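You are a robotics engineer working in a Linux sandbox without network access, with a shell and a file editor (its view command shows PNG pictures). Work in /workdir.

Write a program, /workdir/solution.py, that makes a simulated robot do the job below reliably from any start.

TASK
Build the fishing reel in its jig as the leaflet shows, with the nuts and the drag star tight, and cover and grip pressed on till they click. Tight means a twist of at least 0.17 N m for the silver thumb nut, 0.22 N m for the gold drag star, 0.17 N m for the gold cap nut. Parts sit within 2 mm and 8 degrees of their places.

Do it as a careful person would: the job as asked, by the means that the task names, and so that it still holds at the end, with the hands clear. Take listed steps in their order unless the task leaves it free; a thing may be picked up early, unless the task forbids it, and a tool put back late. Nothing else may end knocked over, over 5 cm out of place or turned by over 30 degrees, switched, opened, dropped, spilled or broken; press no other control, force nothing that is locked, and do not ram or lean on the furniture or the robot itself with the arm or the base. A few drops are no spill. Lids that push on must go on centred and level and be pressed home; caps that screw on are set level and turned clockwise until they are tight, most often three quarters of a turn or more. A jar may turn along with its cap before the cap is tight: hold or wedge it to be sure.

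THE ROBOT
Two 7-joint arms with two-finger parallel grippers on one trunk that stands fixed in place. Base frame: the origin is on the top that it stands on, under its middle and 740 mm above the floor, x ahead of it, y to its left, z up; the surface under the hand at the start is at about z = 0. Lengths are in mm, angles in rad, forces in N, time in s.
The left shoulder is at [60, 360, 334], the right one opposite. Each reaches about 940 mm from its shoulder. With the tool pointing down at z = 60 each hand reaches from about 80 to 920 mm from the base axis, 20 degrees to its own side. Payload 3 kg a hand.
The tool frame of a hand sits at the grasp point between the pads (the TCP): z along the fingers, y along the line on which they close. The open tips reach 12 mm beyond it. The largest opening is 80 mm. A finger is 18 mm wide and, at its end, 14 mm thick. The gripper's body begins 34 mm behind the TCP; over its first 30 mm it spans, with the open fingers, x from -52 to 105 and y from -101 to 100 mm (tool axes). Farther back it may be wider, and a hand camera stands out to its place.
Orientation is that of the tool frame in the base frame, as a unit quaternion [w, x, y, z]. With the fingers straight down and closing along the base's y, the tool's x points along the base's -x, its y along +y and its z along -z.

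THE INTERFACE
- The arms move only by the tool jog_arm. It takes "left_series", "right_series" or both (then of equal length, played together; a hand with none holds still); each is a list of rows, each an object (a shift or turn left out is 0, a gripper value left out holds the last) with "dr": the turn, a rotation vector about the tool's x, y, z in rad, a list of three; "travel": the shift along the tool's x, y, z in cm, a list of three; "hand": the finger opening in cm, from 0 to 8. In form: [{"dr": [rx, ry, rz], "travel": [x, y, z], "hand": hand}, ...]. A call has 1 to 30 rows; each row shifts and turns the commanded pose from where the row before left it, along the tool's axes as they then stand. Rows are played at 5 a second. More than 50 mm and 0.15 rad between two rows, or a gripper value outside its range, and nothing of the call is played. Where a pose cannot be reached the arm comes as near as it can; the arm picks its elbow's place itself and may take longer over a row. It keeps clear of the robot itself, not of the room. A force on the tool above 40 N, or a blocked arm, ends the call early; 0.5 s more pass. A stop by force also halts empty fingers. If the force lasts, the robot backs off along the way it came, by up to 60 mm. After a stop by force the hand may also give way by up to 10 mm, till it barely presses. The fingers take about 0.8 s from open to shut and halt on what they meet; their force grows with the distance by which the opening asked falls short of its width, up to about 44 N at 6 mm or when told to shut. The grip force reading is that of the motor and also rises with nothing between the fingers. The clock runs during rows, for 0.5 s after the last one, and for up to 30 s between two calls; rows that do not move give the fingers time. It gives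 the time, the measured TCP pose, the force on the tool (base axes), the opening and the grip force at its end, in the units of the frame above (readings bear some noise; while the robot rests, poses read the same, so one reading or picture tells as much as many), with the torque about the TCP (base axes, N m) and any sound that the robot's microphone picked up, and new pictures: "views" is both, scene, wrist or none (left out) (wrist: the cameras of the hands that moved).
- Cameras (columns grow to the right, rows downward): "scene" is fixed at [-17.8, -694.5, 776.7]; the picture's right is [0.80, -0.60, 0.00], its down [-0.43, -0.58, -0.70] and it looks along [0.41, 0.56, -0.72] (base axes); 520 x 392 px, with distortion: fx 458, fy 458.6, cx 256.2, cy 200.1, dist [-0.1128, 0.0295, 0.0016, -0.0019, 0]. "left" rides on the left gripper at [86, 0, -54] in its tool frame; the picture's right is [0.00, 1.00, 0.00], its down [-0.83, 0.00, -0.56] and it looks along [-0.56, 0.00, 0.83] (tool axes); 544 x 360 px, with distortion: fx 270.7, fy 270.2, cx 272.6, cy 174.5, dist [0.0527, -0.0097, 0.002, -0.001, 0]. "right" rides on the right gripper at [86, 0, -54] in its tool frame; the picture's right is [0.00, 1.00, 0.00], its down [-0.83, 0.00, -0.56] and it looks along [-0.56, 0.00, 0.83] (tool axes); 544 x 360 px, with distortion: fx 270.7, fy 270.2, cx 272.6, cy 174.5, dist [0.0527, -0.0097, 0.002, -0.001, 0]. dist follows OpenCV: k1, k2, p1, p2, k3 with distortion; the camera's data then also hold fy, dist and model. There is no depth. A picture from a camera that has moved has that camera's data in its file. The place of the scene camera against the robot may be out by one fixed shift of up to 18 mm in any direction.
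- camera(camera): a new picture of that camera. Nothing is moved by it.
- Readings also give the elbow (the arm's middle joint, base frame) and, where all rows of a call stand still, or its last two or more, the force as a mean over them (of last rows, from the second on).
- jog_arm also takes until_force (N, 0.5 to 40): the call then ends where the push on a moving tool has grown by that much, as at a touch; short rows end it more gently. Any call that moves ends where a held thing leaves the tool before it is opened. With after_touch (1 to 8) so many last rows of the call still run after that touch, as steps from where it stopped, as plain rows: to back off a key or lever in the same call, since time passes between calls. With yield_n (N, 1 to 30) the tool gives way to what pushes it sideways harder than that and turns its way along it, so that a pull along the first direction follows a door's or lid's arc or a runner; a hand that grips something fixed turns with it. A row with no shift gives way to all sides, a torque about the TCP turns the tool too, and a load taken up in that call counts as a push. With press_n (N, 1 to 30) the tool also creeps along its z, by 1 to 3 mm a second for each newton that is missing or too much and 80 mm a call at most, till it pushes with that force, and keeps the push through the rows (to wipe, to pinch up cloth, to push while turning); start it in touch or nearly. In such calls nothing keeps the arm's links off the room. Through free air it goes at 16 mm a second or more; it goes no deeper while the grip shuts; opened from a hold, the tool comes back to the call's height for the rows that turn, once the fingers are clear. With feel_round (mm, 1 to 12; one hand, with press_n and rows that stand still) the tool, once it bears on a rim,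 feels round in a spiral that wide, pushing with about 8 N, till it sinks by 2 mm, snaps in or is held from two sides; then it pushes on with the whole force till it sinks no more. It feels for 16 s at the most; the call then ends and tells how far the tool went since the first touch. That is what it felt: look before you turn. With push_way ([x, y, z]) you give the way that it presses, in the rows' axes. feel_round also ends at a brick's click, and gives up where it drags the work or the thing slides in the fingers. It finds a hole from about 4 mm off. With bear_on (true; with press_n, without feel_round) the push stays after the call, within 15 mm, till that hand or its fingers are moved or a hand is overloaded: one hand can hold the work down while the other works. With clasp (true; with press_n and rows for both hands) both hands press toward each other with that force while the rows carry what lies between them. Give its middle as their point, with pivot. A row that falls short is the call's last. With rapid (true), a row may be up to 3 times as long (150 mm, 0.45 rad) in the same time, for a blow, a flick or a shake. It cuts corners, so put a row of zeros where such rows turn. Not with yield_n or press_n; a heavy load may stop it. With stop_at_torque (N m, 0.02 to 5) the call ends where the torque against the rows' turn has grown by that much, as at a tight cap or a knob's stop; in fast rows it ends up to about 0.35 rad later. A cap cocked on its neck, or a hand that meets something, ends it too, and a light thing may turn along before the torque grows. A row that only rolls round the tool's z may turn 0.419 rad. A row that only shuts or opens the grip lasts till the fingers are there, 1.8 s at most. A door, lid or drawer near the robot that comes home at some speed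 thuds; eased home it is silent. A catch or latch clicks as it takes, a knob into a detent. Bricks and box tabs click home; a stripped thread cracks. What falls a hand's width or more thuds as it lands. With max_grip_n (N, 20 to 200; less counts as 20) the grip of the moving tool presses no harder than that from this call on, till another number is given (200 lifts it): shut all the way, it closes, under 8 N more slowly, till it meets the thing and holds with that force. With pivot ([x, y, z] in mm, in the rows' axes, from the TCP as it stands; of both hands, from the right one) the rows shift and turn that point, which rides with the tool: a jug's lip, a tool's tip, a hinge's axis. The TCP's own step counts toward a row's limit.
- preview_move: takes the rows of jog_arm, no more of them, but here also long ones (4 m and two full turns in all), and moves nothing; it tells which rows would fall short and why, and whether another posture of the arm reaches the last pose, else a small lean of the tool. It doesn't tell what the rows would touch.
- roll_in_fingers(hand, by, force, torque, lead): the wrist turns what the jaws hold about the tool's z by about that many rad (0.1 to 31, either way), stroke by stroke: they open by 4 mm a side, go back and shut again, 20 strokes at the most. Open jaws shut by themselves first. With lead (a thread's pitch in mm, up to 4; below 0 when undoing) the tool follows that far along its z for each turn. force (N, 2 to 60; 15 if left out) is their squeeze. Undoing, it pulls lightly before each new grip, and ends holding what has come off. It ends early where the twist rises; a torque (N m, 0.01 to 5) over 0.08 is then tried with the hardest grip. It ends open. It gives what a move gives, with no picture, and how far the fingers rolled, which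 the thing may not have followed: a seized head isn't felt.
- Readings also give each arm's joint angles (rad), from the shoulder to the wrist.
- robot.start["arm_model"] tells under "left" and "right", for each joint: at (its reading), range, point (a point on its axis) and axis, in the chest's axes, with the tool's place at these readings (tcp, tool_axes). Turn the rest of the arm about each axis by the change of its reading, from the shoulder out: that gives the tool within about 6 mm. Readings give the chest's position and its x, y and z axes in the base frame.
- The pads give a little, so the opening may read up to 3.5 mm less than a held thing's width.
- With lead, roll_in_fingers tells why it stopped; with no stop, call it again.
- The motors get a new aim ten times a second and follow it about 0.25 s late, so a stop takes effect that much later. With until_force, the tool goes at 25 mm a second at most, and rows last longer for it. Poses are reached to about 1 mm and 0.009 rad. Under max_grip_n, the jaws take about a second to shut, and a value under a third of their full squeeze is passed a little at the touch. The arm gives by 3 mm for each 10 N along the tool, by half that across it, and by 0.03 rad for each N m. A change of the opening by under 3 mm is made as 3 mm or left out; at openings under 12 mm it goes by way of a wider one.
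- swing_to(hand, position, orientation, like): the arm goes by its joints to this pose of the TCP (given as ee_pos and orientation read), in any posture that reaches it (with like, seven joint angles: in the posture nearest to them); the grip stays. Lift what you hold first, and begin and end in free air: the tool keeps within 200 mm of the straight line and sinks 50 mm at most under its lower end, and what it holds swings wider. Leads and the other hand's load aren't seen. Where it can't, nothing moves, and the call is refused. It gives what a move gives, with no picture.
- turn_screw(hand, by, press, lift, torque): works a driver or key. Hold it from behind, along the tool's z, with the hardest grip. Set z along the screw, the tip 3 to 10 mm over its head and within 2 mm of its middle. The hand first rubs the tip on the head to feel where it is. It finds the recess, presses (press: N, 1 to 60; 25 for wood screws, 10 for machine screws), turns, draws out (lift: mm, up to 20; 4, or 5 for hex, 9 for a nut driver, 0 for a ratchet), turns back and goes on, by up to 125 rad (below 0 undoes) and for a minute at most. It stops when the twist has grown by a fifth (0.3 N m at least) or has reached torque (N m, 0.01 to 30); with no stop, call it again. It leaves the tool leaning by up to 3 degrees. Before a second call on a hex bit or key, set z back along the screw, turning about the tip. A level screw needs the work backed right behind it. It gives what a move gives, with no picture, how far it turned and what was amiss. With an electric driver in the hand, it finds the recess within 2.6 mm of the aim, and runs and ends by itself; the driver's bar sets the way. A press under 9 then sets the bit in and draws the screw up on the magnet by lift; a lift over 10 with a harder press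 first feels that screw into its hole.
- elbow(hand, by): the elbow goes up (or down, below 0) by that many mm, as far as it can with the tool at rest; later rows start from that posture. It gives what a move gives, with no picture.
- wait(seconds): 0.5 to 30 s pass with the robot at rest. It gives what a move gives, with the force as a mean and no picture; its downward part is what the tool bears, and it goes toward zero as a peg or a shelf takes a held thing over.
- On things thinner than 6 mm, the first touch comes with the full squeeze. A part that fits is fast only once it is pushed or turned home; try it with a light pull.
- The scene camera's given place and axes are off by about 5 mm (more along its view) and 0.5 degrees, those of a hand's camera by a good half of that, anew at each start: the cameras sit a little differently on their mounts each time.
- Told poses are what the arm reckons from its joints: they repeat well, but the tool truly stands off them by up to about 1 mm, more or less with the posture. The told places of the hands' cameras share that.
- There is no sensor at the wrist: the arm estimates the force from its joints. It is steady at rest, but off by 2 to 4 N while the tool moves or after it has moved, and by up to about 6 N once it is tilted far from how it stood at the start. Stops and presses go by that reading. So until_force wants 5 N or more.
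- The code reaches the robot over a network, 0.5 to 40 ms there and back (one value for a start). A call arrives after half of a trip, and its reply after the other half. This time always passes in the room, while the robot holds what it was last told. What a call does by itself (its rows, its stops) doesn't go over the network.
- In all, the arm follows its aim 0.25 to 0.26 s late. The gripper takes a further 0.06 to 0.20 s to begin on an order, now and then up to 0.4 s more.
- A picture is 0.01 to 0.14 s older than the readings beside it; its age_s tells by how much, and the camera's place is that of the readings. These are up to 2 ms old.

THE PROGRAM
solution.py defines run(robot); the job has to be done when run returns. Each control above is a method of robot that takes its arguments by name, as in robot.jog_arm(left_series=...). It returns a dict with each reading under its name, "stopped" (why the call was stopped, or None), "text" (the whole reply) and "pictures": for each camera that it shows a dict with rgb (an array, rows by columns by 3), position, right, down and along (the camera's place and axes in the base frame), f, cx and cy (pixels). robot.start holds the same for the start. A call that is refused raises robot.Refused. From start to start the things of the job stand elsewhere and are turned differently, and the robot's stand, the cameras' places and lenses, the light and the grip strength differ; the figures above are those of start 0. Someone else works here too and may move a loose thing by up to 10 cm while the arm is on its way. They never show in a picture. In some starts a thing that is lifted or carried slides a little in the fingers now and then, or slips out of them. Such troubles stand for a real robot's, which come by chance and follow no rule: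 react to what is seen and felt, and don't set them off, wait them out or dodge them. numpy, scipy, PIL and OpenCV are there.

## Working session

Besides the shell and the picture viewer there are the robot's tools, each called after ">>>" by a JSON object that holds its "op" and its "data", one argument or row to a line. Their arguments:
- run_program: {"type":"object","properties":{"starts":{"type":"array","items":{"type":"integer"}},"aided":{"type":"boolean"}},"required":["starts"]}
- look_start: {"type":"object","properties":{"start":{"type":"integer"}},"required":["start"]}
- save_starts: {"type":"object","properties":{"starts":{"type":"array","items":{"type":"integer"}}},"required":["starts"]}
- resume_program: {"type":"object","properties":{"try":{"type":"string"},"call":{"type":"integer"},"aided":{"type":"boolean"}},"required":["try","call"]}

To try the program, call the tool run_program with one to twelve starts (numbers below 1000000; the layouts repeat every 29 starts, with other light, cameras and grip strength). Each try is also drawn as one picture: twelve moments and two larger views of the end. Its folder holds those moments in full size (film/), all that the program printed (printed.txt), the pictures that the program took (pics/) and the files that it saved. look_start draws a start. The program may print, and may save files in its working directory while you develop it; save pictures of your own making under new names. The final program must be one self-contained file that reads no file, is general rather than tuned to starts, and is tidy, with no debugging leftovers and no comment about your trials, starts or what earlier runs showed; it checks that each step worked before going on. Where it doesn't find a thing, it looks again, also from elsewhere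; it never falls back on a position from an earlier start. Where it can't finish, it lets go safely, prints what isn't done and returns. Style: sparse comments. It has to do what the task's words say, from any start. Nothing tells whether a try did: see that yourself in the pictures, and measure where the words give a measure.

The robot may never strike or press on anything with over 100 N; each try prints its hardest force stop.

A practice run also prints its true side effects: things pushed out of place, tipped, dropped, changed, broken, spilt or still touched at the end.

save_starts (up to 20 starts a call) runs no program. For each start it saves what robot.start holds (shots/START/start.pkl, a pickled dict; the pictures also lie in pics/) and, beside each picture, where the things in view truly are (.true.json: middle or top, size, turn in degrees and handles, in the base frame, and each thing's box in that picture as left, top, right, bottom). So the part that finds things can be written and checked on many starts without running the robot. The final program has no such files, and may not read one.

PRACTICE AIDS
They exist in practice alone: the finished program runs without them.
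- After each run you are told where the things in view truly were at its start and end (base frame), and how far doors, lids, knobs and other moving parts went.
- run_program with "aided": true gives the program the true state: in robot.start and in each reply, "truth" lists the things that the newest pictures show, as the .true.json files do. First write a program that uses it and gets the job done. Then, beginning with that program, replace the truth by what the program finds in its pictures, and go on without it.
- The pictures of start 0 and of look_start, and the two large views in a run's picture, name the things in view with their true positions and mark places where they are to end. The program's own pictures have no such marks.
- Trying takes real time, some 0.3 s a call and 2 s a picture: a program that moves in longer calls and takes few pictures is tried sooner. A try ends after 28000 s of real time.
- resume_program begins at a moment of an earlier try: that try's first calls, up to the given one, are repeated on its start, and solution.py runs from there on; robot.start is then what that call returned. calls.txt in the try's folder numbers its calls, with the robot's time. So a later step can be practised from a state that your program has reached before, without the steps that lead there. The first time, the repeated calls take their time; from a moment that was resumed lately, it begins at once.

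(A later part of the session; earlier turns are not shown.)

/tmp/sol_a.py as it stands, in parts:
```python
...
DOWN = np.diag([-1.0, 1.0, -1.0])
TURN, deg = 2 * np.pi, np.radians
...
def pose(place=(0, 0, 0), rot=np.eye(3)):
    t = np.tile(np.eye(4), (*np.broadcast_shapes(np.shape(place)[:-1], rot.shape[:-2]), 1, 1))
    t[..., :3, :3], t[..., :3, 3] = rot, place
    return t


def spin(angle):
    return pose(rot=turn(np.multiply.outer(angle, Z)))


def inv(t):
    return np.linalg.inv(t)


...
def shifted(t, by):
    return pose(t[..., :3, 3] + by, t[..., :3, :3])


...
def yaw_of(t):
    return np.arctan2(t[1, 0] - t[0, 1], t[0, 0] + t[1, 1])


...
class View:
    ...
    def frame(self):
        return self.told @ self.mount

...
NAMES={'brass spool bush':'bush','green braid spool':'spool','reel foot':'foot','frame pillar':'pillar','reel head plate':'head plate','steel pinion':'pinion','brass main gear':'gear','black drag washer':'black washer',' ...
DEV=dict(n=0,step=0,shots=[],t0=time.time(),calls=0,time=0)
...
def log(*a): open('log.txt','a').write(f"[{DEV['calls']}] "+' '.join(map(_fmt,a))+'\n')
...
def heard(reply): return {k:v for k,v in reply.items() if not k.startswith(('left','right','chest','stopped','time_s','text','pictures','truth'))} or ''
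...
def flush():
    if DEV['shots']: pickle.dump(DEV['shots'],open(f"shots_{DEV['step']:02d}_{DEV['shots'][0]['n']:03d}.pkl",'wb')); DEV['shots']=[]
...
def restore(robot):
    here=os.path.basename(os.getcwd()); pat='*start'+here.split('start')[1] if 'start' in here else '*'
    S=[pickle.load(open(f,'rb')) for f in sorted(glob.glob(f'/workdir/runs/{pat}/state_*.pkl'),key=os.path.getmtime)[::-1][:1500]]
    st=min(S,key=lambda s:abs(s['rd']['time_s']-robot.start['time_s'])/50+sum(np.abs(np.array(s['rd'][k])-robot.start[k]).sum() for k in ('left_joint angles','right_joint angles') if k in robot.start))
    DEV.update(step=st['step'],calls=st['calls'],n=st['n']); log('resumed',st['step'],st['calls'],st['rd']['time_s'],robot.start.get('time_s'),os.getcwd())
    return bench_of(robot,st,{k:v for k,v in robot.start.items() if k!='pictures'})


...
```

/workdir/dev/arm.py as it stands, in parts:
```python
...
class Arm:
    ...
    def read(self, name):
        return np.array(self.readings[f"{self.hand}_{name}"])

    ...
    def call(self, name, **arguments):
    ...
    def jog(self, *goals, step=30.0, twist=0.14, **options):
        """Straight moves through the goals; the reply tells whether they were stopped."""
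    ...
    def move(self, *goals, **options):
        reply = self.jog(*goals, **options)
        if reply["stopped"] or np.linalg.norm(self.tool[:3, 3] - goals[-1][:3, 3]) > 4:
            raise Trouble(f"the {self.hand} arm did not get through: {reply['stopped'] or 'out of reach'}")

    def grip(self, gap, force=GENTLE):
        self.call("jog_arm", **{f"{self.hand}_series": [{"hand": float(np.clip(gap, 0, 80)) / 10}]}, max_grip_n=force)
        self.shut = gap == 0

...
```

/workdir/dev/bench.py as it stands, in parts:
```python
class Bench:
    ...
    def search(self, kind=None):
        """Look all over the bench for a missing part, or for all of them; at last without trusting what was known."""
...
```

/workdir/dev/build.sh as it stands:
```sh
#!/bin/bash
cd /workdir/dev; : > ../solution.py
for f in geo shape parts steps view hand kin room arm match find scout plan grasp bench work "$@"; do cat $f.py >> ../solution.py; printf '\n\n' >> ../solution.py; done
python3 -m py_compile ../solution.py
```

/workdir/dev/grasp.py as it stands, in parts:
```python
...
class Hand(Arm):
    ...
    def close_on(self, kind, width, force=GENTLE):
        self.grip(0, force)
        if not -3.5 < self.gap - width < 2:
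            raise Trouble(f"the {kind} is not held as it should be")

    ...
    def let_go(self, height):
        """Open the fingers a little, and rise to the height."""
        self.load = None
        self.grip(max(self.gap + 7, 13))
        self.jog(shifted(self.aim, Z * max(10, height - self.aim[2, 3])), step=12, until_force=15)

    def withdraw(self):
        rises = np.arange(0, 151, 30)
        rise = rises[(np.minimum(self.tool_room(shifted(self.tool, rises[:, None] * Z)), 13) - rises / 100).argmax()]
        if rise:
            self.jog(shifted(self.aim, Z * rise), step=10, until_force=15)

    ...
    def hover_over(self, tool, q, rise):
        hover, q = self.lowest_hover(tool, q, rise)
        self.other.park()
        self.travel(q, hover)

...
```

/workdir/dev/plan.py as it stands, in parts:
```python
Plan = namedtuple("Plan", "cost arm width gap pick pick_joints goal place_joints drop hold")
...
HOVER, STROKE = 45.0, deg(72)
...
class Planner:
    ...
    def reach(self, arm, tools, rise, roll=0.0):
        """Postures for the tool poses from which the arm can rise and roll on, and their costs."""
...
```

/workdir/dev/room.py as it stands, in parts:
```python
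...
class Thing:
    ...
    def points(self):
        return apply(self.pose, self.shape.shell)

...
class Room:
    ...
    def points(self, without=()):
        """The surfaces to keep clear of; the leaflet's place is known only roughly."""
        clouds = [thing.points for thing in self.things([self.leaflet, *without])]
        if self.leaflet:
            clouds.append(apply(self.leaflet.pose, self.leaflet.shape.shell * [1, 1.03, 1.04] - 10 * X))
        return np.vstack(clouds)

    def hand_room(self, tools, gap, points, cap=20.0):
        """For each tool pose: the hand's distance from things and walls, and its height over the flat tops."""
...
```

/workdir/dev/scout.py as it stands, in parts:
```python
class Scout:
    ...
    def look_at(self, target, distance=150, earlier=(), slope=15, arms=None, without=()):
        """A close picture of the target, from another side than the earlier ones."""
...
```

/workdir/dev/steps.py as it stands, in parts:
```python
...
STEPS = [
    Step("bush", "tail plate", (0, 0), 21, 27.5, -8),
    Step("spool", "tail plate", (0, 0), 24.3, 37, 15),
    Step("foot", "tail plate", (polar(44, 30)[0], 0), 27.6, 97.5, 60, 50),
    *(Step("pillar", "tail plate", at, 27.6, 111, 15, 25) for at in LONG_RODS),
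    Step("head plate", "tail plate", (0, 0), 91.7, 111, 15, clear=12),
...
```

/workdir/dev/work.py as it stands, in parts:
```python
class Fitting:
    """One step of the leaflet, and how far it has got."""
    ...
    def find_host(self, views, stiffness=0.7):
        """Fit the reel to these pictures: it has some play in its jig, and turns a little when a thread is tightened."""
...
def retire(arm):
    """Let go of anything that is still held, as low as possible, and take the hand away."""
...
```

View /workdir/runs/035_start44/film.png

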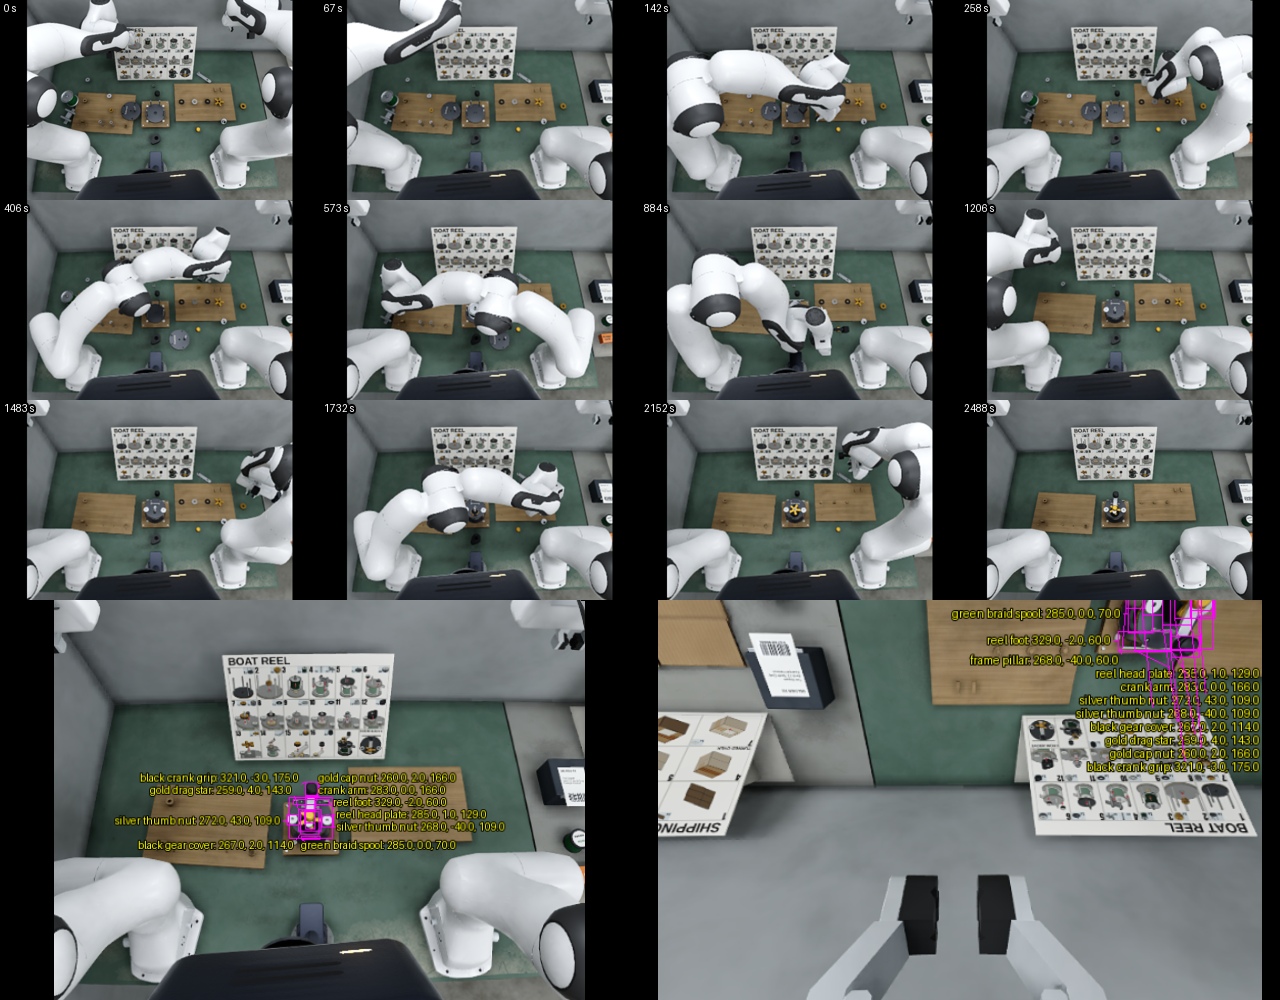

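```bash
cd /workdir; cat runs/035_start63/printed.txt | cut -c1-600 | head -60
```

```text
end at step 19
```

```bash
cd /workdir; cat dev/scout.py dev/room.py dev/geo.py; cat /tmp/ed.py
```

```text
class Scout:
    """Chooses where the hand cameras look from."""

    def __init__(self, arms, room):
        self.arms, self.room = arms, room

    def sees(self, arm, q, tools, points, screens):
        """For each tool pose, which points its camera has in free view."""
        eyes = from_tools(tools, CAMERA[None])
        p = into_tools(tools, points) - CAMERA
        depth = p @ CAMERA_AXIS
        down = p @ np.cross(CAMERA_AXIS, Y)
        seen = (np.abs(p[..., 1]) < 0.9 * depth) & (down > -0.58 * depth) & (down < 0.24 * depth)
        _, own, radii = link_balls(arm.chain, q)
        far = link_balls(arm.other.chain, arm.other.home)[1][0]
        ways = unit(points - eyes)
        for ball, radius in [*zip(own[:, :11].swapaxes(0, 1), radii), *zip(far[:6], radii)]:
            to_ball = ball.reshape(-1, 1, 3) - eyes
            along = np.clip((to_ball * ways).sum(2), 0, np.linalg.norm(points - eyes, axis=2))
            seen &= np.linalg.norm(to_ball - along[..., None] * ways, axis=2) > radius
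        for thing in screens:
            back = inv(thing.pose)
            for row, eye in zip(seen, eyes):
                row[row] = ~thing.shape.hides(apply(back, points[row]), apply(back, eye[0]))
        return seen

    def stances(self, arm, tools, swivels):
        """Those of the tool poses that the arm can take, with postures and costs."""
        q, cost = arm.postures(tools, swivels)
        ok = np.isfinite(cost)
        if ok.any():
            ok[ok] = arm.free_room(q[ok], arm.other.home) > 12
        return tools[ok], q[ok], cost[ok], ok

    def bench_cells(self):
        cells = np.array(list(product(range(35, 630, 30), range(-570, 700, 30), [10.0])))
        keep = (self.room.wall_distance(cells) > 10) & (np.linalg.norm(cells[:, :2], axis=1) > 65)
        for arm in self.arms:
            keep &= np.linalg.norm((cells - arm.chain.point[0])[:, :2], axis=1) > 105
        beside = apply(inv(self.room.leaflet.pose), cells)
        return cells[keep & self.room.on_bench(cells) & ((beside[:, 0] < -5) | (np.abs(beside[:, 2]) > 215))]

    def survey(self, times=2, offset=0.0):
        """Pictures that show each spot of the bench so many times."""
        cells, options, seen = self.bench_cells(), [], []
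        for arm in self.arms:
            targets = product(np.arange(120, 560, 85) + offset, arm.side * (np.arange(-40, 560, 85) + offset), [0])
            tools = np.vstack([view_poses(t, [310], [3, 22], range(0, 360, 45)) for t in np.array(list(targets))])
            tools, q, cost, _ = self.stances(arm, tools, (0.0,))
            ways = from_tools(tools, CAMERA[None]) - cells
            clear = self.sees(arm, q, tools, cells, [self.room.leaflet, *self.room.trunk])
            seen.append(clear & (np.linalg.norm(ways, axis=2) < 430))
            options += zip([arm] * len(q), tools, q, cost)
        seen, costs = np.vstack(seen), np.array([o[3] for o in options])
        eyes = np.array([apply(o[1], CAMERA) for o in options])
        wanted, chosen = np.full(len(cells), times), []
        while True:
            gain = seen @ np.maximum(wanted, 0) ** 0.5 / (1 + costs / 3)
            best = gain.argmax()
            if gain[best] < 1.5:
                break
            chosen.append(options[best])
            wanted -= seen[best]
            seen[np.linalg.norm(eyes - eyes[best], axis=1) < 70] &= ~seen[best]
        views = []
        while chosen:
            arm, tool, q, _ = chosen.pop(int(np.argmin([np.linalg.norm(o[2] - o[0].joints) + 9 * o[0].side for o in chosen])))
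            views += self.look_from(arm, tool, q)
        return views

    def look_from(self, arm, tool, q):
        try:
            arm.other.park()
            arm.travel(q, tool)
        except Trouble:
            arm.mind_load()
            return []
        return [arm.look()]

    def look_at(self, target, distance=150, earlier=(), slope=15, arms=None, without=()):
        """A close picture of the target, from another side than the earlier ones."""
        target, options = np.array(target, float), []
        distances, slopes = distance + np.array([0, 40, 90, 170]), np.clip(slope + np.array([0, -14, 14]), 0, 55)
        tools = view_poses(target, distances, slopes, range(0, 360, 30))
        price = np.array([0.7 * i + 0.3 * (j > 0) + 0.25 * RANDOM.random() for i, j, _ in product(range(4), range(3), range(12))])
        ways = unit(from_tools(tools, CAMERA[None])[:, 0] - target)
        for view in earlier:
            price += 6 * np.maximum(0, deg(45) - np.arccos(np.clip(ways @ unit(view.eye - target), -1, 1)))
        rim = target + np.vstack([12 * np.eye(3), -12 * np.eye(3)[:2]])
        screens = [t for t in self.room.things(without) if np.linalg.norm(t.middle - target) < 120 + t.shape.radius]
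        for arm in arms or self.arms:
            free, q, cost, ok = self.stances(arm, tools, (0.0, 0.7, -0.7))
            if len(q):
                hidden = 1 - self.sees(arm, q, free, rim, screens).mean(1)
                cost += price[ok] + 6 * hidden + 0.15 * np.linalg.norm(q - arm.joints, axis=1)
                options += [(c + 0.4 * (not arm.other.parked), arm, t, p) for c, t, p in zip(cost, free, q)]
        for _, arm, tool, q in sorted(options, key=lambda o: o[0])[:4]:
            for view in self.look_from(arm, tool, q):
                return [view]
        return []
def within(points, cloud, margin):
    """Those of the points that lie in the box round the cloud."""
    for axis in (2, 1, 0):
        points = points[(points[:, axis] > cloud[..., axis].min() - margin) & (points[:, axis] < cloud[..., axis].max() + margin)]
    return points


class Thing:
    def __init__(self, kind, place, score=0.0):
        self.kind, self.shape, self.pose, self.score = kind, shape_of(kind), place, score

    @property
    def middle(self):
        return apply(self.pose, self.shape.middle)

    @property
    def points(self):
        return apply(self.pose, self.shape.shell)

    def touches(self, other):
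        return (np.linalg.norm(self.middle - other.middle) < self.shape.radius + other.shape.radius + 3
                and cKDTree(other.points).query(self.points[::2], distance_upper_bound=3.5)[0].min() < 3.5)

    def lies_in(self, other):
        """Whether a good part of this body lies within the other's outline."""
        if np.linalg.norm(self.middle - other.middle) > 90:
            return False
        points, facets = apply(inv(other.pose) @ self.pose, self.shape.skin[::5]), other.shape.facets
        return (points @ facets[:, :3].T + facets[:, 3] < 3).all(1).mean() > 0.3


class Assembly:
    """Things that sit on each other, as one shape for the fit of edges."""

    def __init__(self, things, place):
        self.members, self.outlooks = [(thing.shape, inv(place) @ thing.pose) for thing in things], []
        self.point = np.vstack([apply(own, shape.point) for shape, own in self.members])
        self.tangent = np.vstack([shape.tangent @ own[:3, :3].T for shape, own in self.members])
        self.length, self.middle = np.hstack([shape.length for shape, _ in self.members]), np.zeros(3)

    def seen_edges(self, eye):
        for earlier, index in self.outlooks:
            if np.linalg.norm(eye - earlier) < 20:
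                return index, None
        starts = np.cumsum([0] + [len(shape.point) for shape, _ in self.members])
        index = np.hstack([start + shape.seen_edges(apply(inv(own), eye))[0] for start, (shape, own) in zip(starts, self.members)])
        for start, end, (shape, own) in zip(starts, starts[1:], self.members):
            points = self.point[index] + 1.5 * unit(eye - self.point[index])
            index = index[(index >= start) & (index < end) | ~shape.hides(apply(inv(own), points), apply(inv(own), eye))]
        self.outlooks.append((eye, index))
        return index, None


class Room:
    """What is known to stand on the bench."""

    def __init__(self):
        self.jig = self.leaflet = None
        self.trunk, self.boards, self.parts, self.built = [Thing("post", pose()), Thing("pole", pose())], [], [], []
        self.mat, self.voids = np.array([[0.0, -500], [630, 590]]), []

    def things(self, without=()):
        return [t for t in (self.jig, self.leaflet, *self.trunk, *self.boards, *self.parts, *self.built)
                if t and t not in without]

    def remove(self, thing):
        for group in (self.parts, self.built):
            group[:] = [t for t in group if t is not thing]

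    def seats(self, kind):
        board, spots = SEATS.get(kind, (0, []))
        return apply(self.boards[board].pose, np.reshape(spots, (-1, 3)))

    def floor(self, points, margin=0.0):
        """Height of the flat top under each point."""
        height = np.zeros(points.shape[:-1])
        for slab in filter(None, (*self.boards, self.jig)):
            (dx, dy, top), local = slab.shape.clouds[0].max(0), np.abs(apply(inv(slab.pose), points))
            height = np.maximum(height, top * ((local[..., 0] < dx + margin) & (local[..., 1] < dy + margin)))
        return height

    def plain_floor(self, thing, same):
        """The height on which a thing must rest squarely, if it has nothing to lean on."""
        for seat in self.seats(thing.kind):
            if np.linalg.norm(thing.middle - thing.shape.middle - seat) < 3.5:
                return None if any(thing.touches(t) for t in self.parts if t is not same) else seat[2]
        heights = np.r_[self.floor(thing.points, 2), self.floor(thing.points, -2)]
        if np.ptp(heights) == 0 and not any(thing.touches(t) for t in self.things([same])):
            return heights[0]

    def wall_distance(self, points):
        return np.minimum(self.mat[1, 0] - points[..., 0], self.mat[1, 1] - points[..., 1])

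    def on_bench(self, points):
        return ((points[..., :2] > self.mat[0]) & (points[..., :2] < self.mat[1])).all(-1)

    def points(self, without=()):
        """The surfaces to keep clear of; the leaflet's place is known only roughly."""
        clouds = [thing.points for thing in self.things([self.leaflet, *without])]
        if self.leaflet:
            clouds.append(apply(self.leaflet.pose, self.leaflet.shape.shell * [1, 1.03, 1.04] - 10 * X))
        return np.vstack(clouds)

    def hand_room(self, tools, gap, points, cap=20.0):
        """For each tool pose: the hand's distance from things and walls, and its height over the flat tops."""
        room, over = np.full((2, len(tools)), cap)
        for boxes, corners, spare in ((BODY_BOXES, BODY_CORNERS, 1), (FINGER_BOXES, np.vstack(finger_clouds(gap)), 0)):
            corners = from_tools(tools, corners)
            over = np.minimum(over, (corners[..., 2] - self.floor(corners, 2)).min(1) - spare)
            room = np.minimum(room, self.wall_distance(corners).min(1) - 5)
            around = within(points, corners, cap)
            for i in range(0, len(tools) if len(around) else 0, 16):
                near = within(around, corners[i:i + 16], cap)
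                if len(near):
                    near = into_tools(tools[i:i + 16], near[::2] if spare and len(near) > 600 else near)
                    if not spare:
                        near[..., 1] = np.abs(near[..., 1]) - gap / 2
                    room[i:i + 16] = np.minimum(room[i:i + 16], box_distance(near, boxes).min(1) - spare)
        return room, over
from collections import namedtuple
from contextlib import suppress
from functools import cache, cached_property, reduce
from itertools import product

import cv2
import numpy as np
from scipy import ndimage
from scipy.optimize import linear_sum_assignment
from scipy.sparse.csgraph import dijkstra
from scipy.spatial import ConvexHull, cKDTree
from scipy.spatial.transform import Rotation

X, Y, Z = np.eye(3)
DOWN = np.diag([-1.0, 1.0, -1.0])
TURN, deg = 2 * np.pi, np.radians


def unit(v):
    return v / np.maximum(np.linalg.norm(v, axis=-1, keepdims=True), 1e-9)


def wrap(a, period=TURN):
    return (a + period / 2) % period - period / 2


def skew(v):
    return np.array([[0, -v[2], v[1]], [v[2], 0, -v[0]], [-v[1], v[0], 0]])


def turn(v):
    return Rotation.from_rotvec(np.array(v, float)).as_matrix()


def rotvec(rot):
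    return Rotation.from_matrix(rot).as_rotvec()


def align(a, b):
    """The smallest turn that takes the direction a to b."""
    axis = np.cross(a, b)
    angle = np.arctan2(np.linalg.norm(axis), np.dot(a, b))
    return turn(unit(axis if axis.any() else np.cross(a, [0.6, 0.8, 0.1])) * angle)


def pose(place=(0, 0, 0), rot=np.eye(3)):
    t = np.tile(np.eye(4), (*np.broadcast_shapes(np.shape(place)[:-1], rot.shape[:-2]), 1, 1))
    t[..., :3, :3], t[..., :3, 3] = rot, place
    return t


def spin(angle):
    return pose(rot=turn(np.multiply.outer(angle, Z)))


def inv(t):
    return np.linalg.inv(t)


def apply(t, points):
    return points @ t[:3, :3].T + t[:3, 3]


def shifted(t, by):
    return pose(t[..., :3, 3] + by, t[..., :3, :3])


def tilt_of(t):
    return np.arccos(np.clip(t[..., 2, 2], -1, 1))


def yaw_of(t):
    return np.arctan2(t[1, 0] - t[0, 1], t[0, 0] + t[1, 1])


def lattice(*axes):
    return np.stack(np.meshgrid(*axes, indexing="ij"), -1).astype(float)
def sub(f,a,b):
    s=open(f).read(); assert s.count(a)==1,(f,a,s.count(a)); open(f,'w').write(s.replace(a,b))
def between(f,a,b,new):
    s=open(f).read(); i=s.index(a); j=s.index(b,i) if b else len(s); open(f,'w').write(s[:i]+new+s[j:])
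```

```bash
cd /workdir; cat > dev/exp.py <<'EOF'
def run(robot):
    bench=restore(robot); room=bench.room
    F=Fitting(STEPS[18],bench); crank=F.host; frame=next(t for t in room.built if t.kind=='frame'); F.part=room.built[-1]
    F.plan=Plan(0,bench.arms[0],*[None]*8)
    def T():
        return [(NAMES.get(t['name']),t['centre'],t['yaw'],t['tilt']) for t in DEV.get('truth') or [] if NAMES.get(t['name']) in('crank','cap','head plate','grip','star')]
    def measure():
        views=[]
        for slope in (25,40): views+=bench.scout.look_at(crank.middle,160,views,slope,without=[crank])
        for h in (frame,crank):
            F.host=h; F.find_host(views,0.1)
        F.part.pose=F.seat
        log('MEASURE frame',np.degrees(yaw_of(frame.pose)),'jig',np.degrees(yaw_of(room.jig.pose)),'crank rel',np.degrees(yaw_of(crank.pose@inv(frame.pose))),(inv(frame.pose)@F.part.pose)[:3,3],T())
    try:
        measure()
        for angles in (np.arange(1,13),-np.arange(1,9)):
            tools=crank.pose@pose([31,0,13])@spin(deg([0,180]))@pose(rot=DOWN)
            o=[(c,a,t,q) for a in bench.arms for t,q,c in zip(tools,*F.planner.reach(a,tools,HOVER))]
            c,arm,tool,q=min(o,key=lambda o:o[0]); log('hold',[x[0] for x in o],room.hand_room(tool[None],26,room.points([crank])))
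            arm.grip(26); arm.hover_over(tool,q,35)
            arm.move(shifted(tool,Z*12),until_force=12); arm.jog(tool,step=3,until_force=8); log(arm.tool[:3,3]-tool[:3,3],arm.read('contact_force'),arm.read('torque'))
            arm.close_on('crank',18); log('gap',arm.gap,arm.read('contact_force'),arm.read('torque'))
            for a in angles:
                arm.jog(frame.pose@spin(deg(a))@inv(frame.pose)@tool); arm.call('camera',camera=arm.hand)
                log('turn',a,np.degrees(yaw_of(arm.tool@inv(tool))),arm.gap,arm.read('contact_force'),arm.read('torque'),heard(DEV['last']),T())
            arm.let_go(tool[2,3]+45); arm.withdraw()
            measure(); measure()
    except Exception: log(traceback.format_exc())
    flush()
    for a in bench.arms: retire(a)
EOF
cd dev; ./build.sh devlib exp; tail -3 ../runs/035_start63/calls.txt | cut -c1-200; grep -n "^ *148[3-6]" ../runs/035_start63/calls.txt | cut -c1-200
```

```text
1487 2433.1 s jog_arm
1488 2435.4 s swing_to
1489 2436.9 s swing_to
1483:1483 2429.8 s swing_to
1484:1484 2429.8 s camera
1485:1485 2431.2 s wait
1486:1486 2432.1 s jog_arm
```

>>> {"op": "resume_program", "data": {
  "try": "035_start63",
  "call": 1485,
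  "aided": true
}}

```text
start 63: the program ran to its end; ended at 2544 s after 15 calls; force stops 1, the hardest at 40 N; side effects: none; picture: runs/036_start63/film.png
truly, at the start (base frame, mm): brass spool bush middle [195.0, 231.0, 8.0], turned 30.0 degrees; green braid spool middle [506.0, 364.0, 46.0], turned 97.0 degrees; reel foot middle [133.0, 474.0, 13.0], turned 117.0 degrees; frame pillar middle [283.0, 260.0, 42.0], turned -90.0 degrees; frame pillar middle [283.0, 205.0, 42.0], turned -90.0 degrees; reel head plate middle [420.0, 185.0, 48.0], turned -91.0 degrees; steel pinion middle [433.0, -277.0, 16.0], turned 94.0 degrees; brass main gear middle [493.0, -311.0, 5.0], turned -104.0 degrees; black drag washer middle [350.0, -140.0, 19.0], turned -90.0 degrees; steel drag washer middle [350.0, -210.0, 20.0], turned -90.0 degrees; black drag washer middle [350.0, -280.0, 19.0], turned -90.0 degrees; flanged drag sleeve middle [402.0, -433.0, 15.0], turned 142.0 degrees; crank arm middle [281.0, -413.0, 25.0], turned -48.0 degrees; silver thumb nut middle [237.0, 153.0, 11.0], turned -116.0 degrees; silver thumb nut middle [388.0, 333.0, 17.0], turned -18.0 degrees; black gear cover middle [422.0, 36.0, 13.0], turned 74.0 degrees
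truly, at the end (base frame, mm): green braid spool middle [289.0, 2.0, 74.0], turned -140.0 degrees; reel foot middle [246.0, -11.0, 67.0], turned -74.0 degrees; frame pillar middle [315.0, -34.0, 63.0], turned -108.0 degrees; reel head plate middle [294.0, 4.0, 133.0], turned 106.0 degrees; steel pinion middle [238.0, 103.0, 7.0], turned -95.0 degrees; brass main gear middle [251.0, 124.0, 15.0], turned -109.0 degrees; black drag washer middle [297.0, 46.0, 105.0], turned -128.0 degrees; steel drag washer middle [308.0, -361.0, 12.0], turned -169.0 degrees; black drag washer middle [305.0, -306.0, 11.0], turned 97.0 degrees; flanged drag sleeve middle [294.0, 50.0, 115.0], turned 58.0 degrees; crank arm middle [286.0, -17.0, 115.0], turned -159.0 degrees; silver thumb nut middle [362.0, 135.0, 17.0], turned -103.0 degrees; silver thumb nut middle [383.0, -53.0, 7.0], turned 114.0 degrees; black gear cover middle [215.0, 178.0, 13.0], turned -90.0 degrees; gold drag star middle [315.0, 27.0, 110.0], turned -127.0 degrees; gold cap nut middle [151.0, 181.0, 7.0], turned 6.0 degrees
```

```bash
cd /workdir; ls runs/036_start63; cat runs/036_start63/log.txt | cut -c1-300; cat runs/036_start63/trace.txt | cut -c1-260; head -5 runs/036_start63/calls.txt; tail -18 runs/036_start63/calls.txt | cut -c1-160
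```

```text
calls.txt
film
film.png
log.txt
pics
printed.txt
shots_19_287.pkl
solution.py
trace.txt
[1485] resumed 19 1485 2431.20 2510.20 /workdir/runs/036_start63
[1489]   host frame (0.04 -0.16 0.18) (0.03 -0.00 -0.13) (0.14 0.13 0.14 0.13 0.13) yaw -2.64 <9.4 3.6 5.2 y106.0 t4>
[1489]   host crank (-0.37 -0.98 -0.54) (0.00 0.01 1.51) (0.20 0.08 0.12 0.08 0.16) yaw -4.22 <4.0 -16.4 -49.9 y-159.0 t88>
[1489] MEASURE frame -2.64 jig -0.02 crank rel -1.58 (36.02 -2.14 68.28) ((head plate (294.00 4.00 133.00) 106.00 4) (crank (286.00 -17.00 115.00) -159.00 88))
[1489] hold (0.00 0.00 0.00 0.00) ((3.21) (20.00))
[1494] (-0.60 -0.46 0.03) (-0.30 -0.10 1.60) (0.03 0.03 0.00)
[1495] Traceback (most recent call last):
  File "solution.py", line 2363, in run
    arm.close_on('crank',18); log('gap',arm.gap,arm.read('contact_force'),arm.read('torque'))
    ~~~~~~~~~~~~^^^^^^^^^^^^
  File "solution.py", line 1636, in close_on
    raise Trouble(f"the {kind} is not held as it should be")
<run_path>.Trouble: the crank is not held as it should be

1486 2517.6 left swing_to {'position': '(282.30 -8.58 243.13)', 'like': '(1.06 -0.15 -0.00 2.47 -0.10 0.97 -0.46)'} -> (282.00 -9.50 242.70) q (0.95 -0.15 0.10 2.46 -0.08 0.97 -0.47) F (1.50 0.90 0.20) gap 0.0 {'stops so far': '1, the hardest at 40 N'} 
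1488 2522.4 left swing_to {'position': '(292.60 -5.97 242.69)', 'like': '(0.99 -0.17 -0.00 2.49 0.06 0.91 -2.71)'} -> (292.50 -5.90 242.50) q (0.99 -0.17 0.00 2.49 0.06 0.91 -2.71) F (-0.20 0.30 -1.90) gap 0.0 {'stops so far': '1, the hardest at 40 N'} 
1490 2524.3 left jog_arm {'left_series': 1, 'max_grip_n': '20'} -> (292.50 -5.80 242.60) q (0.99 -0.17 0.00 2.49 0.06 0.91 -2.71) F (-0.30 0.30 -1.80) gap 25.9 {'stops so far': '1, the hardest at 40 N'} 
1491 2530.1 left swing_to {'position': '(289.50 -1.14 248.17)', 'like': '(1.00 -0.24 0.01 2.57 0.00 0.81 0.93)'} -> (289.30 -1.30 248.10) q (0.94 -0.24 0.07 2.57 0.03 0.81 0.91) F (-0.50 -0.40 -0.40) gap 25.9 {'stops so far': '1, the hardest at 40 N'} 
1492 2531.0 left swing_to {'position': '(289.50 -1.14 198.17)', 'like': '(1.00 -0.13 0.00 2.62 0.00 0.66 0.93)'} -> (289.90 -1.90 198.70) q (1.02 -0.13 -0.01 2.62 0.00 0.66 0.93) F (-0.40 0.70 0.70) gap 25.9 {'stops so far': '1, the hardest at 40 N'} 
1493 2532.5 left jog_arm {'left_series': 1, 'until_force': '12'} -> (289.00 -1.30 174.70) q (1.01 -0.08 -0.01 2.63 0.01 0.59 0.92) F (-0.40 0.00 1.60) gap 25.9 {'stops so far': '1, the hardest at 40 N'} 
1494 2533.8 left jog_arm {'left_series': 4, 'until_force': '8'} -> (288.90 -1.60 163.20) q (1.01 -0.05 -0.00 2.63 0.01 0.55 0.92) F (-0.30 -0.10 1.60) gap 25.9 {'stops so far': '1, the hardest at 40 N'} 
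1495 2535.6 left jog_arm {'left_series': 1, 'max_grip_n': '20'} -> (288.80 -1.60 163.00) q (1.01 -0.04 -0.00 2.63 0.01 0.55 0.92) F (-0.30 0.00 1.70) gap 0.0 {'stops so far': '1, the hardest at 40 N'} 
1496 2536.5 left jog_arm {'left_series': 1, 'max_grip_n': '20'} -> (288.80 -1.60 163.00) q (1.01 -0.04 -0.00 2.63 0.01 0.55 0.92) F (-0.40 0.00 1.70) gap 13.1 {'stops so far': '1, the hardest at 40 N'} 
1497 2537.4 left jog_arm {'left_series': 1, 'until_force': '15'} -> (288.90 -1.50 172.70) q (1.01 -0.07 -0.00 2.63 0.01 0.58 0.93) F (0.20 0.60 -0.90) gap 13.1 {'stops so far': '1, the hardest at 40 N'} 
1498 2540.4 left jog_arm {'left_series': 6, 'until_force': '15'} -> (288.80 -1.10 233.30) q (1.00 -0.21 0.01 2.59 0.01 0.76 0.92) F (-0.80 0.90 -2.50) gap 13.1 {'stops so far': '1, the hardest at 40 N'} 
1499 2542.1 left swing_to {'position': '(423.86 159.31 458.29)', 'like': '(0.50 -0.46 0.00 2.21 0.00 1.39 0.46)'} -> (424.00 158.80 458.50) q (0.48 -0.45 0.01 2.21 0.01 1.39 0.46) F (-0.40 -0.80 -1.80) gap 13.1 {'stops so far': '1, the hardest at 40 N'} 
1500 2543.8 left swing_to {'position': '(320.00 360.00 660.00)', 'like': '(0.00 -0.70 0.00 1.83 0.00 2.01 0.00)'} -> (319.60 359.80 659.80) q (0.00 -0.70 0.00 1.83 0.00 2.01 0.00) F (-0.30 -0.30 -1.10) gap 13.1 {'stops so far': '1, the hardest at 40 N'} 
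1 1.6 s jog_arm
2 2.6 s jog_arm
3 4.7 s swing_to
4 6.5 s swing_to
5 8.5 s swing_to
1483 2508.7 s swing_to
1484 2508.8 s camera
1485 2510.2 s wait
1486 2517.6 s swing_to
1487 2517.7 s camera
1488 2522.4 s swing_to
1489 2522.4 s camera
1490 2524.3 s jog_arm
1491 2530.1 s swing_to
1492 2531.0 s swing_to
1493 2532.5 s jog_arm
1494 2533.8 s jog_arm
1495 2535.6 s jog_arm
1496 2536.5 s jog_arm
1497 2537.4 s jog_arm
1498 2540.4 s jog_arm
1499 2542.1 s swing_to
1500 2543.8 s swing_to
```

View /workdir/runs/036_start63/film.png

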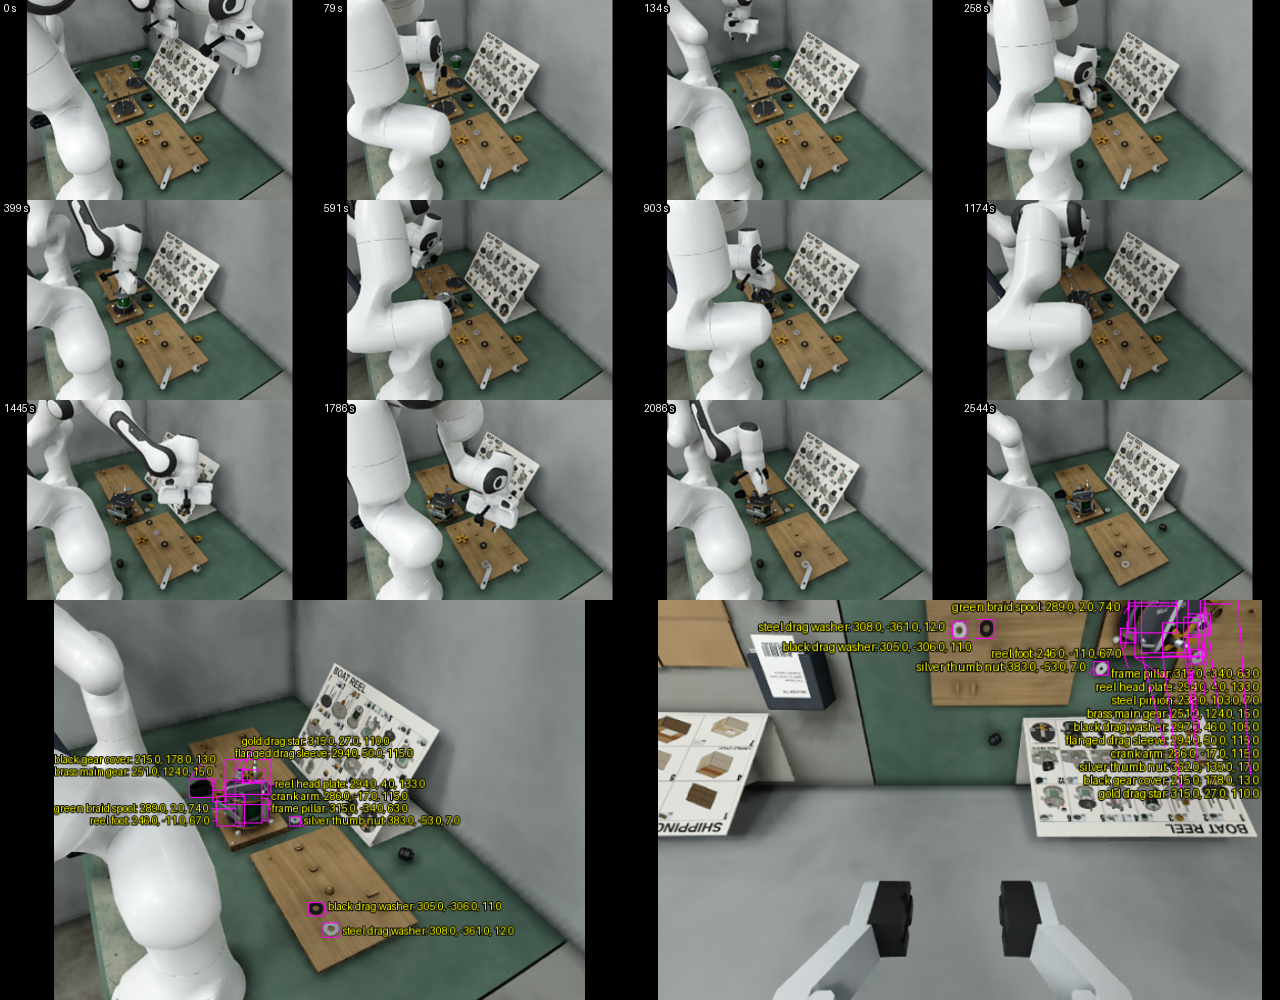

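```bash
cd /workdir
python3 - <<'EOF'
import re,glob,collections
import numpy as np
M=collections.defaultdict(list)
for f in sorted(glob.glob('/workdir/runs/03[245]_*/log.txt')):
    step=0
    for l in open(f):
        m=re.search(r'== STEP (\d+)',l)
        if m: step=int(m[1])
        m=re.search(r'host (\w+ ?\w*) \(.*?\) \(.*?\) \((.*?)\)',l)
        if m: M[m[1].strip()].append((max(map(float,m[2].split())),f[14:25],step))
for k,v in M.items():
    v.sort(); print(k,len(v),np.percentile([x[0] for x in v],[1,5,25,50,90]),v[:14])
EOF
cat /tmp/t61.py | head -50
```

```text
tail plate 220 [0.2219 0.25   0.28   0.32   0.38  ] [(0.2, '032_start33', 4), (0.21, '032_start30', 4), (0.22, '034_start42', 2), (0.23, '032_start30', 3), (0.23, '032_start33', 3), (0.23, '035_start63', 4), (0.24, '032_start30', 5), (0.24, '032_start33', 4), (0.24, '034_start46', 3), (0.24, '034_start46', 3), (0.25, '032_start30', 2), (0.25, '032_start30', 3), (0.25, '032_start30', 4), (0.25, '032_start32', 3)]
frame 436 [0.22  0.24  0.28  0.32  0.375] [(0.17, '032_start33', 6), (0.17, '032_start33', 6), (0.2, '035_start32', 6), (0.21, '032_start33', 17), (0.22, '032_start30', 6), (0.22, '032_start32', 7), (0.22, '034_start72', 7), (0.22, '035_start63', 7), (0.22, '035_start66', 6), (0.23, '032_start30', 6), (0.23, '032_start33', 11), (0.23, '035_start32', 7), (0.23, '035_start58', 6), (0.23, '035_start63', 6)]
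crank 38 [0.1848 0.261  0.3025 0.395  0.52  ] [(0.17, '034_start47', 18), (0.21, '034_start41', 18), (0.27, '032_start35', 18), (0.27, '034_start72', 18), (0.28, '032_start33', 18), (0.28, '032_start39', 18), (0.29, '032_start33', 18), (0.29, '035_start44', 18), (0.3, '034_start41', 18), (0.3, '034_start42', 18), (0.31, '032_start30', 18), (0.31, '034_start42', 18), (0.33, '034_start46', 18), (0.34, '034_start42', 18)]
# planner on the true hard poses of the dev layouts and on random placements
import os,sys,json; os.makedirs('/tmp/dry',exist_ok=True); os.chdir('/tmp/dry')
exec(open('/workdir/solution.py').read())
def state(run,call): return pickle.load(open(f'/workdir/runs/{run}/state_{call:04d}.pkl','rb'))
def bench_at(st,step):
    """the first state of a run with the parts before `step` put on the reel"""
    bench=bench_of(object(),st); room=bench.room; tail=room.built[0]
    for sp in STEPS[:step]:
        host=next(t for t in room.built if t.kind==sp.host); p=[p for p in room.parts if p.kind==sp.kind][:1]
        for x in p: room.remove(x)
        at=apply(host.pose,np.array([*sp.at,0])); room.built.append(Thing('frame' if sp.kind=='head plate' else sp.kind,pose([*at[:2],sp.seat])@spin(yaw_of(host.pose))))
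    return bench
def chain(bench,step,part,rng,verbose=False):
    f=Fitting(STEPS[step],bench); out=[]
    for i in range(5):
        t0=time.process_time()
        try: plan,direct=f.choose(part)
        except Trouble as e: out.append('FAIL'); return False,out
        out.append(f"{'direct' if direct else 'rest'} c{plan.cost:.1f} {plan.arm.hand[0]} t{np.degrees(tilt_of(plan.goal)):.0f} lean{np.degrees(np.arcsin(plan.pick[2,0])):.0f} cpu{time.process_time()-t0:.0f}")
        if direct: return True,out
        arm=plan.arm; part.pose=plan.pick@inv(plan.hold); bench.room.remove(part); arm.load,arm.load_pose=part,inv(plan.hold)
        rd=arm.readings; rd[arm.hand+'_finger_gap']=plan.width; rd[arm.hand+'_ee_pos']=plan.pick[:3,3]; rd[arm.hand+'_orientation']=Rotation.from_matrix(plan.pick[:3,:3]).as_quat(scalar_first=True); rd[arm.hand+'_joint angles']=plan.pick_joints
        try: goal,q=f.planner.put_down(arm)
        except Trouble: out.append('NOPLACE'); arm.load=None; bench.room.parts.append(part); return False,out
        arm.load=None; bench.room.parts.append(part); f.regrasps+=1
        out[-1]+=f" -> t{np.degrees(tilt_of(goal)):.0f}"
        down=max(downs_of(part),key=lambda d:max(-(goal@tw)[2,:3]@d for tw in twins(part.kind,2 if part.kind not in SPINS else None)))
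        tw=max(twins(part.kind,2 if part.kind not in SPINS else None),key=lambda tw:-(goal@tw)[2,:3]@down); goal=goal@tw
        c=apply(goal,part.shape.middle); P=pose(c,align(goal[:3,:3]@down,-Z))@pose(-c)@goal
        P[2,3]+=bench.room.floor(c)-apply(P,part.shape.corners)[:,2].min(); part.pose=P
    return False,out
def first(run): return state(run,int(sorted(glob.glob(f'/workdir/runs/{run}/state_*.pkl'))[0][-8:-4]))
def drop(bench,part,down,rng,xy=None):
    room=bench.room; jy=room.jig.pose[1,3]; jx=room.jig.pose[0,3]; others=room.points([part]); T=cKDTree(others)
    for _ in range(999):
        P=spin(rng.uniform(0,7))@pose(rot=align(down,-Z)); c=np.array([jx+rng.uniform(-235,305),jy+rng.uniform(-520,520),0]) if xy is None else np.array([*xy,0.])
        P=shifted(P,c-apply(P,part.shape.middle)*[1,1,0]); C=apply(P,part.shape.corners); h=np.r_[room.floor(C,1),room.floor(C,-1)]
        if np.ptp(h) or h[0]>10: continue
        P[2,3]+=h[0]-C[:,2].min(); pts=apply(P,part.shape.shell); pts=pts[pts[:,2]>h[0]+4] if (pts[:,2]>h[0]+4).any() else pts+4*Z
        o=others[others[:,2]>h[0]+1]
        if xy is None and cKDTree(o[:,:2]).query(pts[:,:2])[0].min()<12: continue
        if any(np.linalg.norm((c-a.chain.point[0])[:2])<130 for a in bench.arms) and xy is None: continue
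        if xy is None and (np.linalg.norm(c[:2])<110 or apply(inv(room.leaflet.pose),c)[0]>-20 and abs(apply(inv(room.leaflet.pose),c)[2])<230): continue
        if xy is None:
            L=apply(inv(room.leaflet.pose),c); left=part.kind in('bush','spool','foot','head plate','nut','pillar')
            if not(-80<c[1]<570 if left else -480<c[1]<200) or L[0]>-25-part.shape.radius*0.6 and abs(L[2])<250+part.shape.radius: continue
        part.pose=P; return
    raise RuntimeError
if __name__=='__main__':
    rng=np.random.default_rng(int(os.environ.get('SEED',0)))
```

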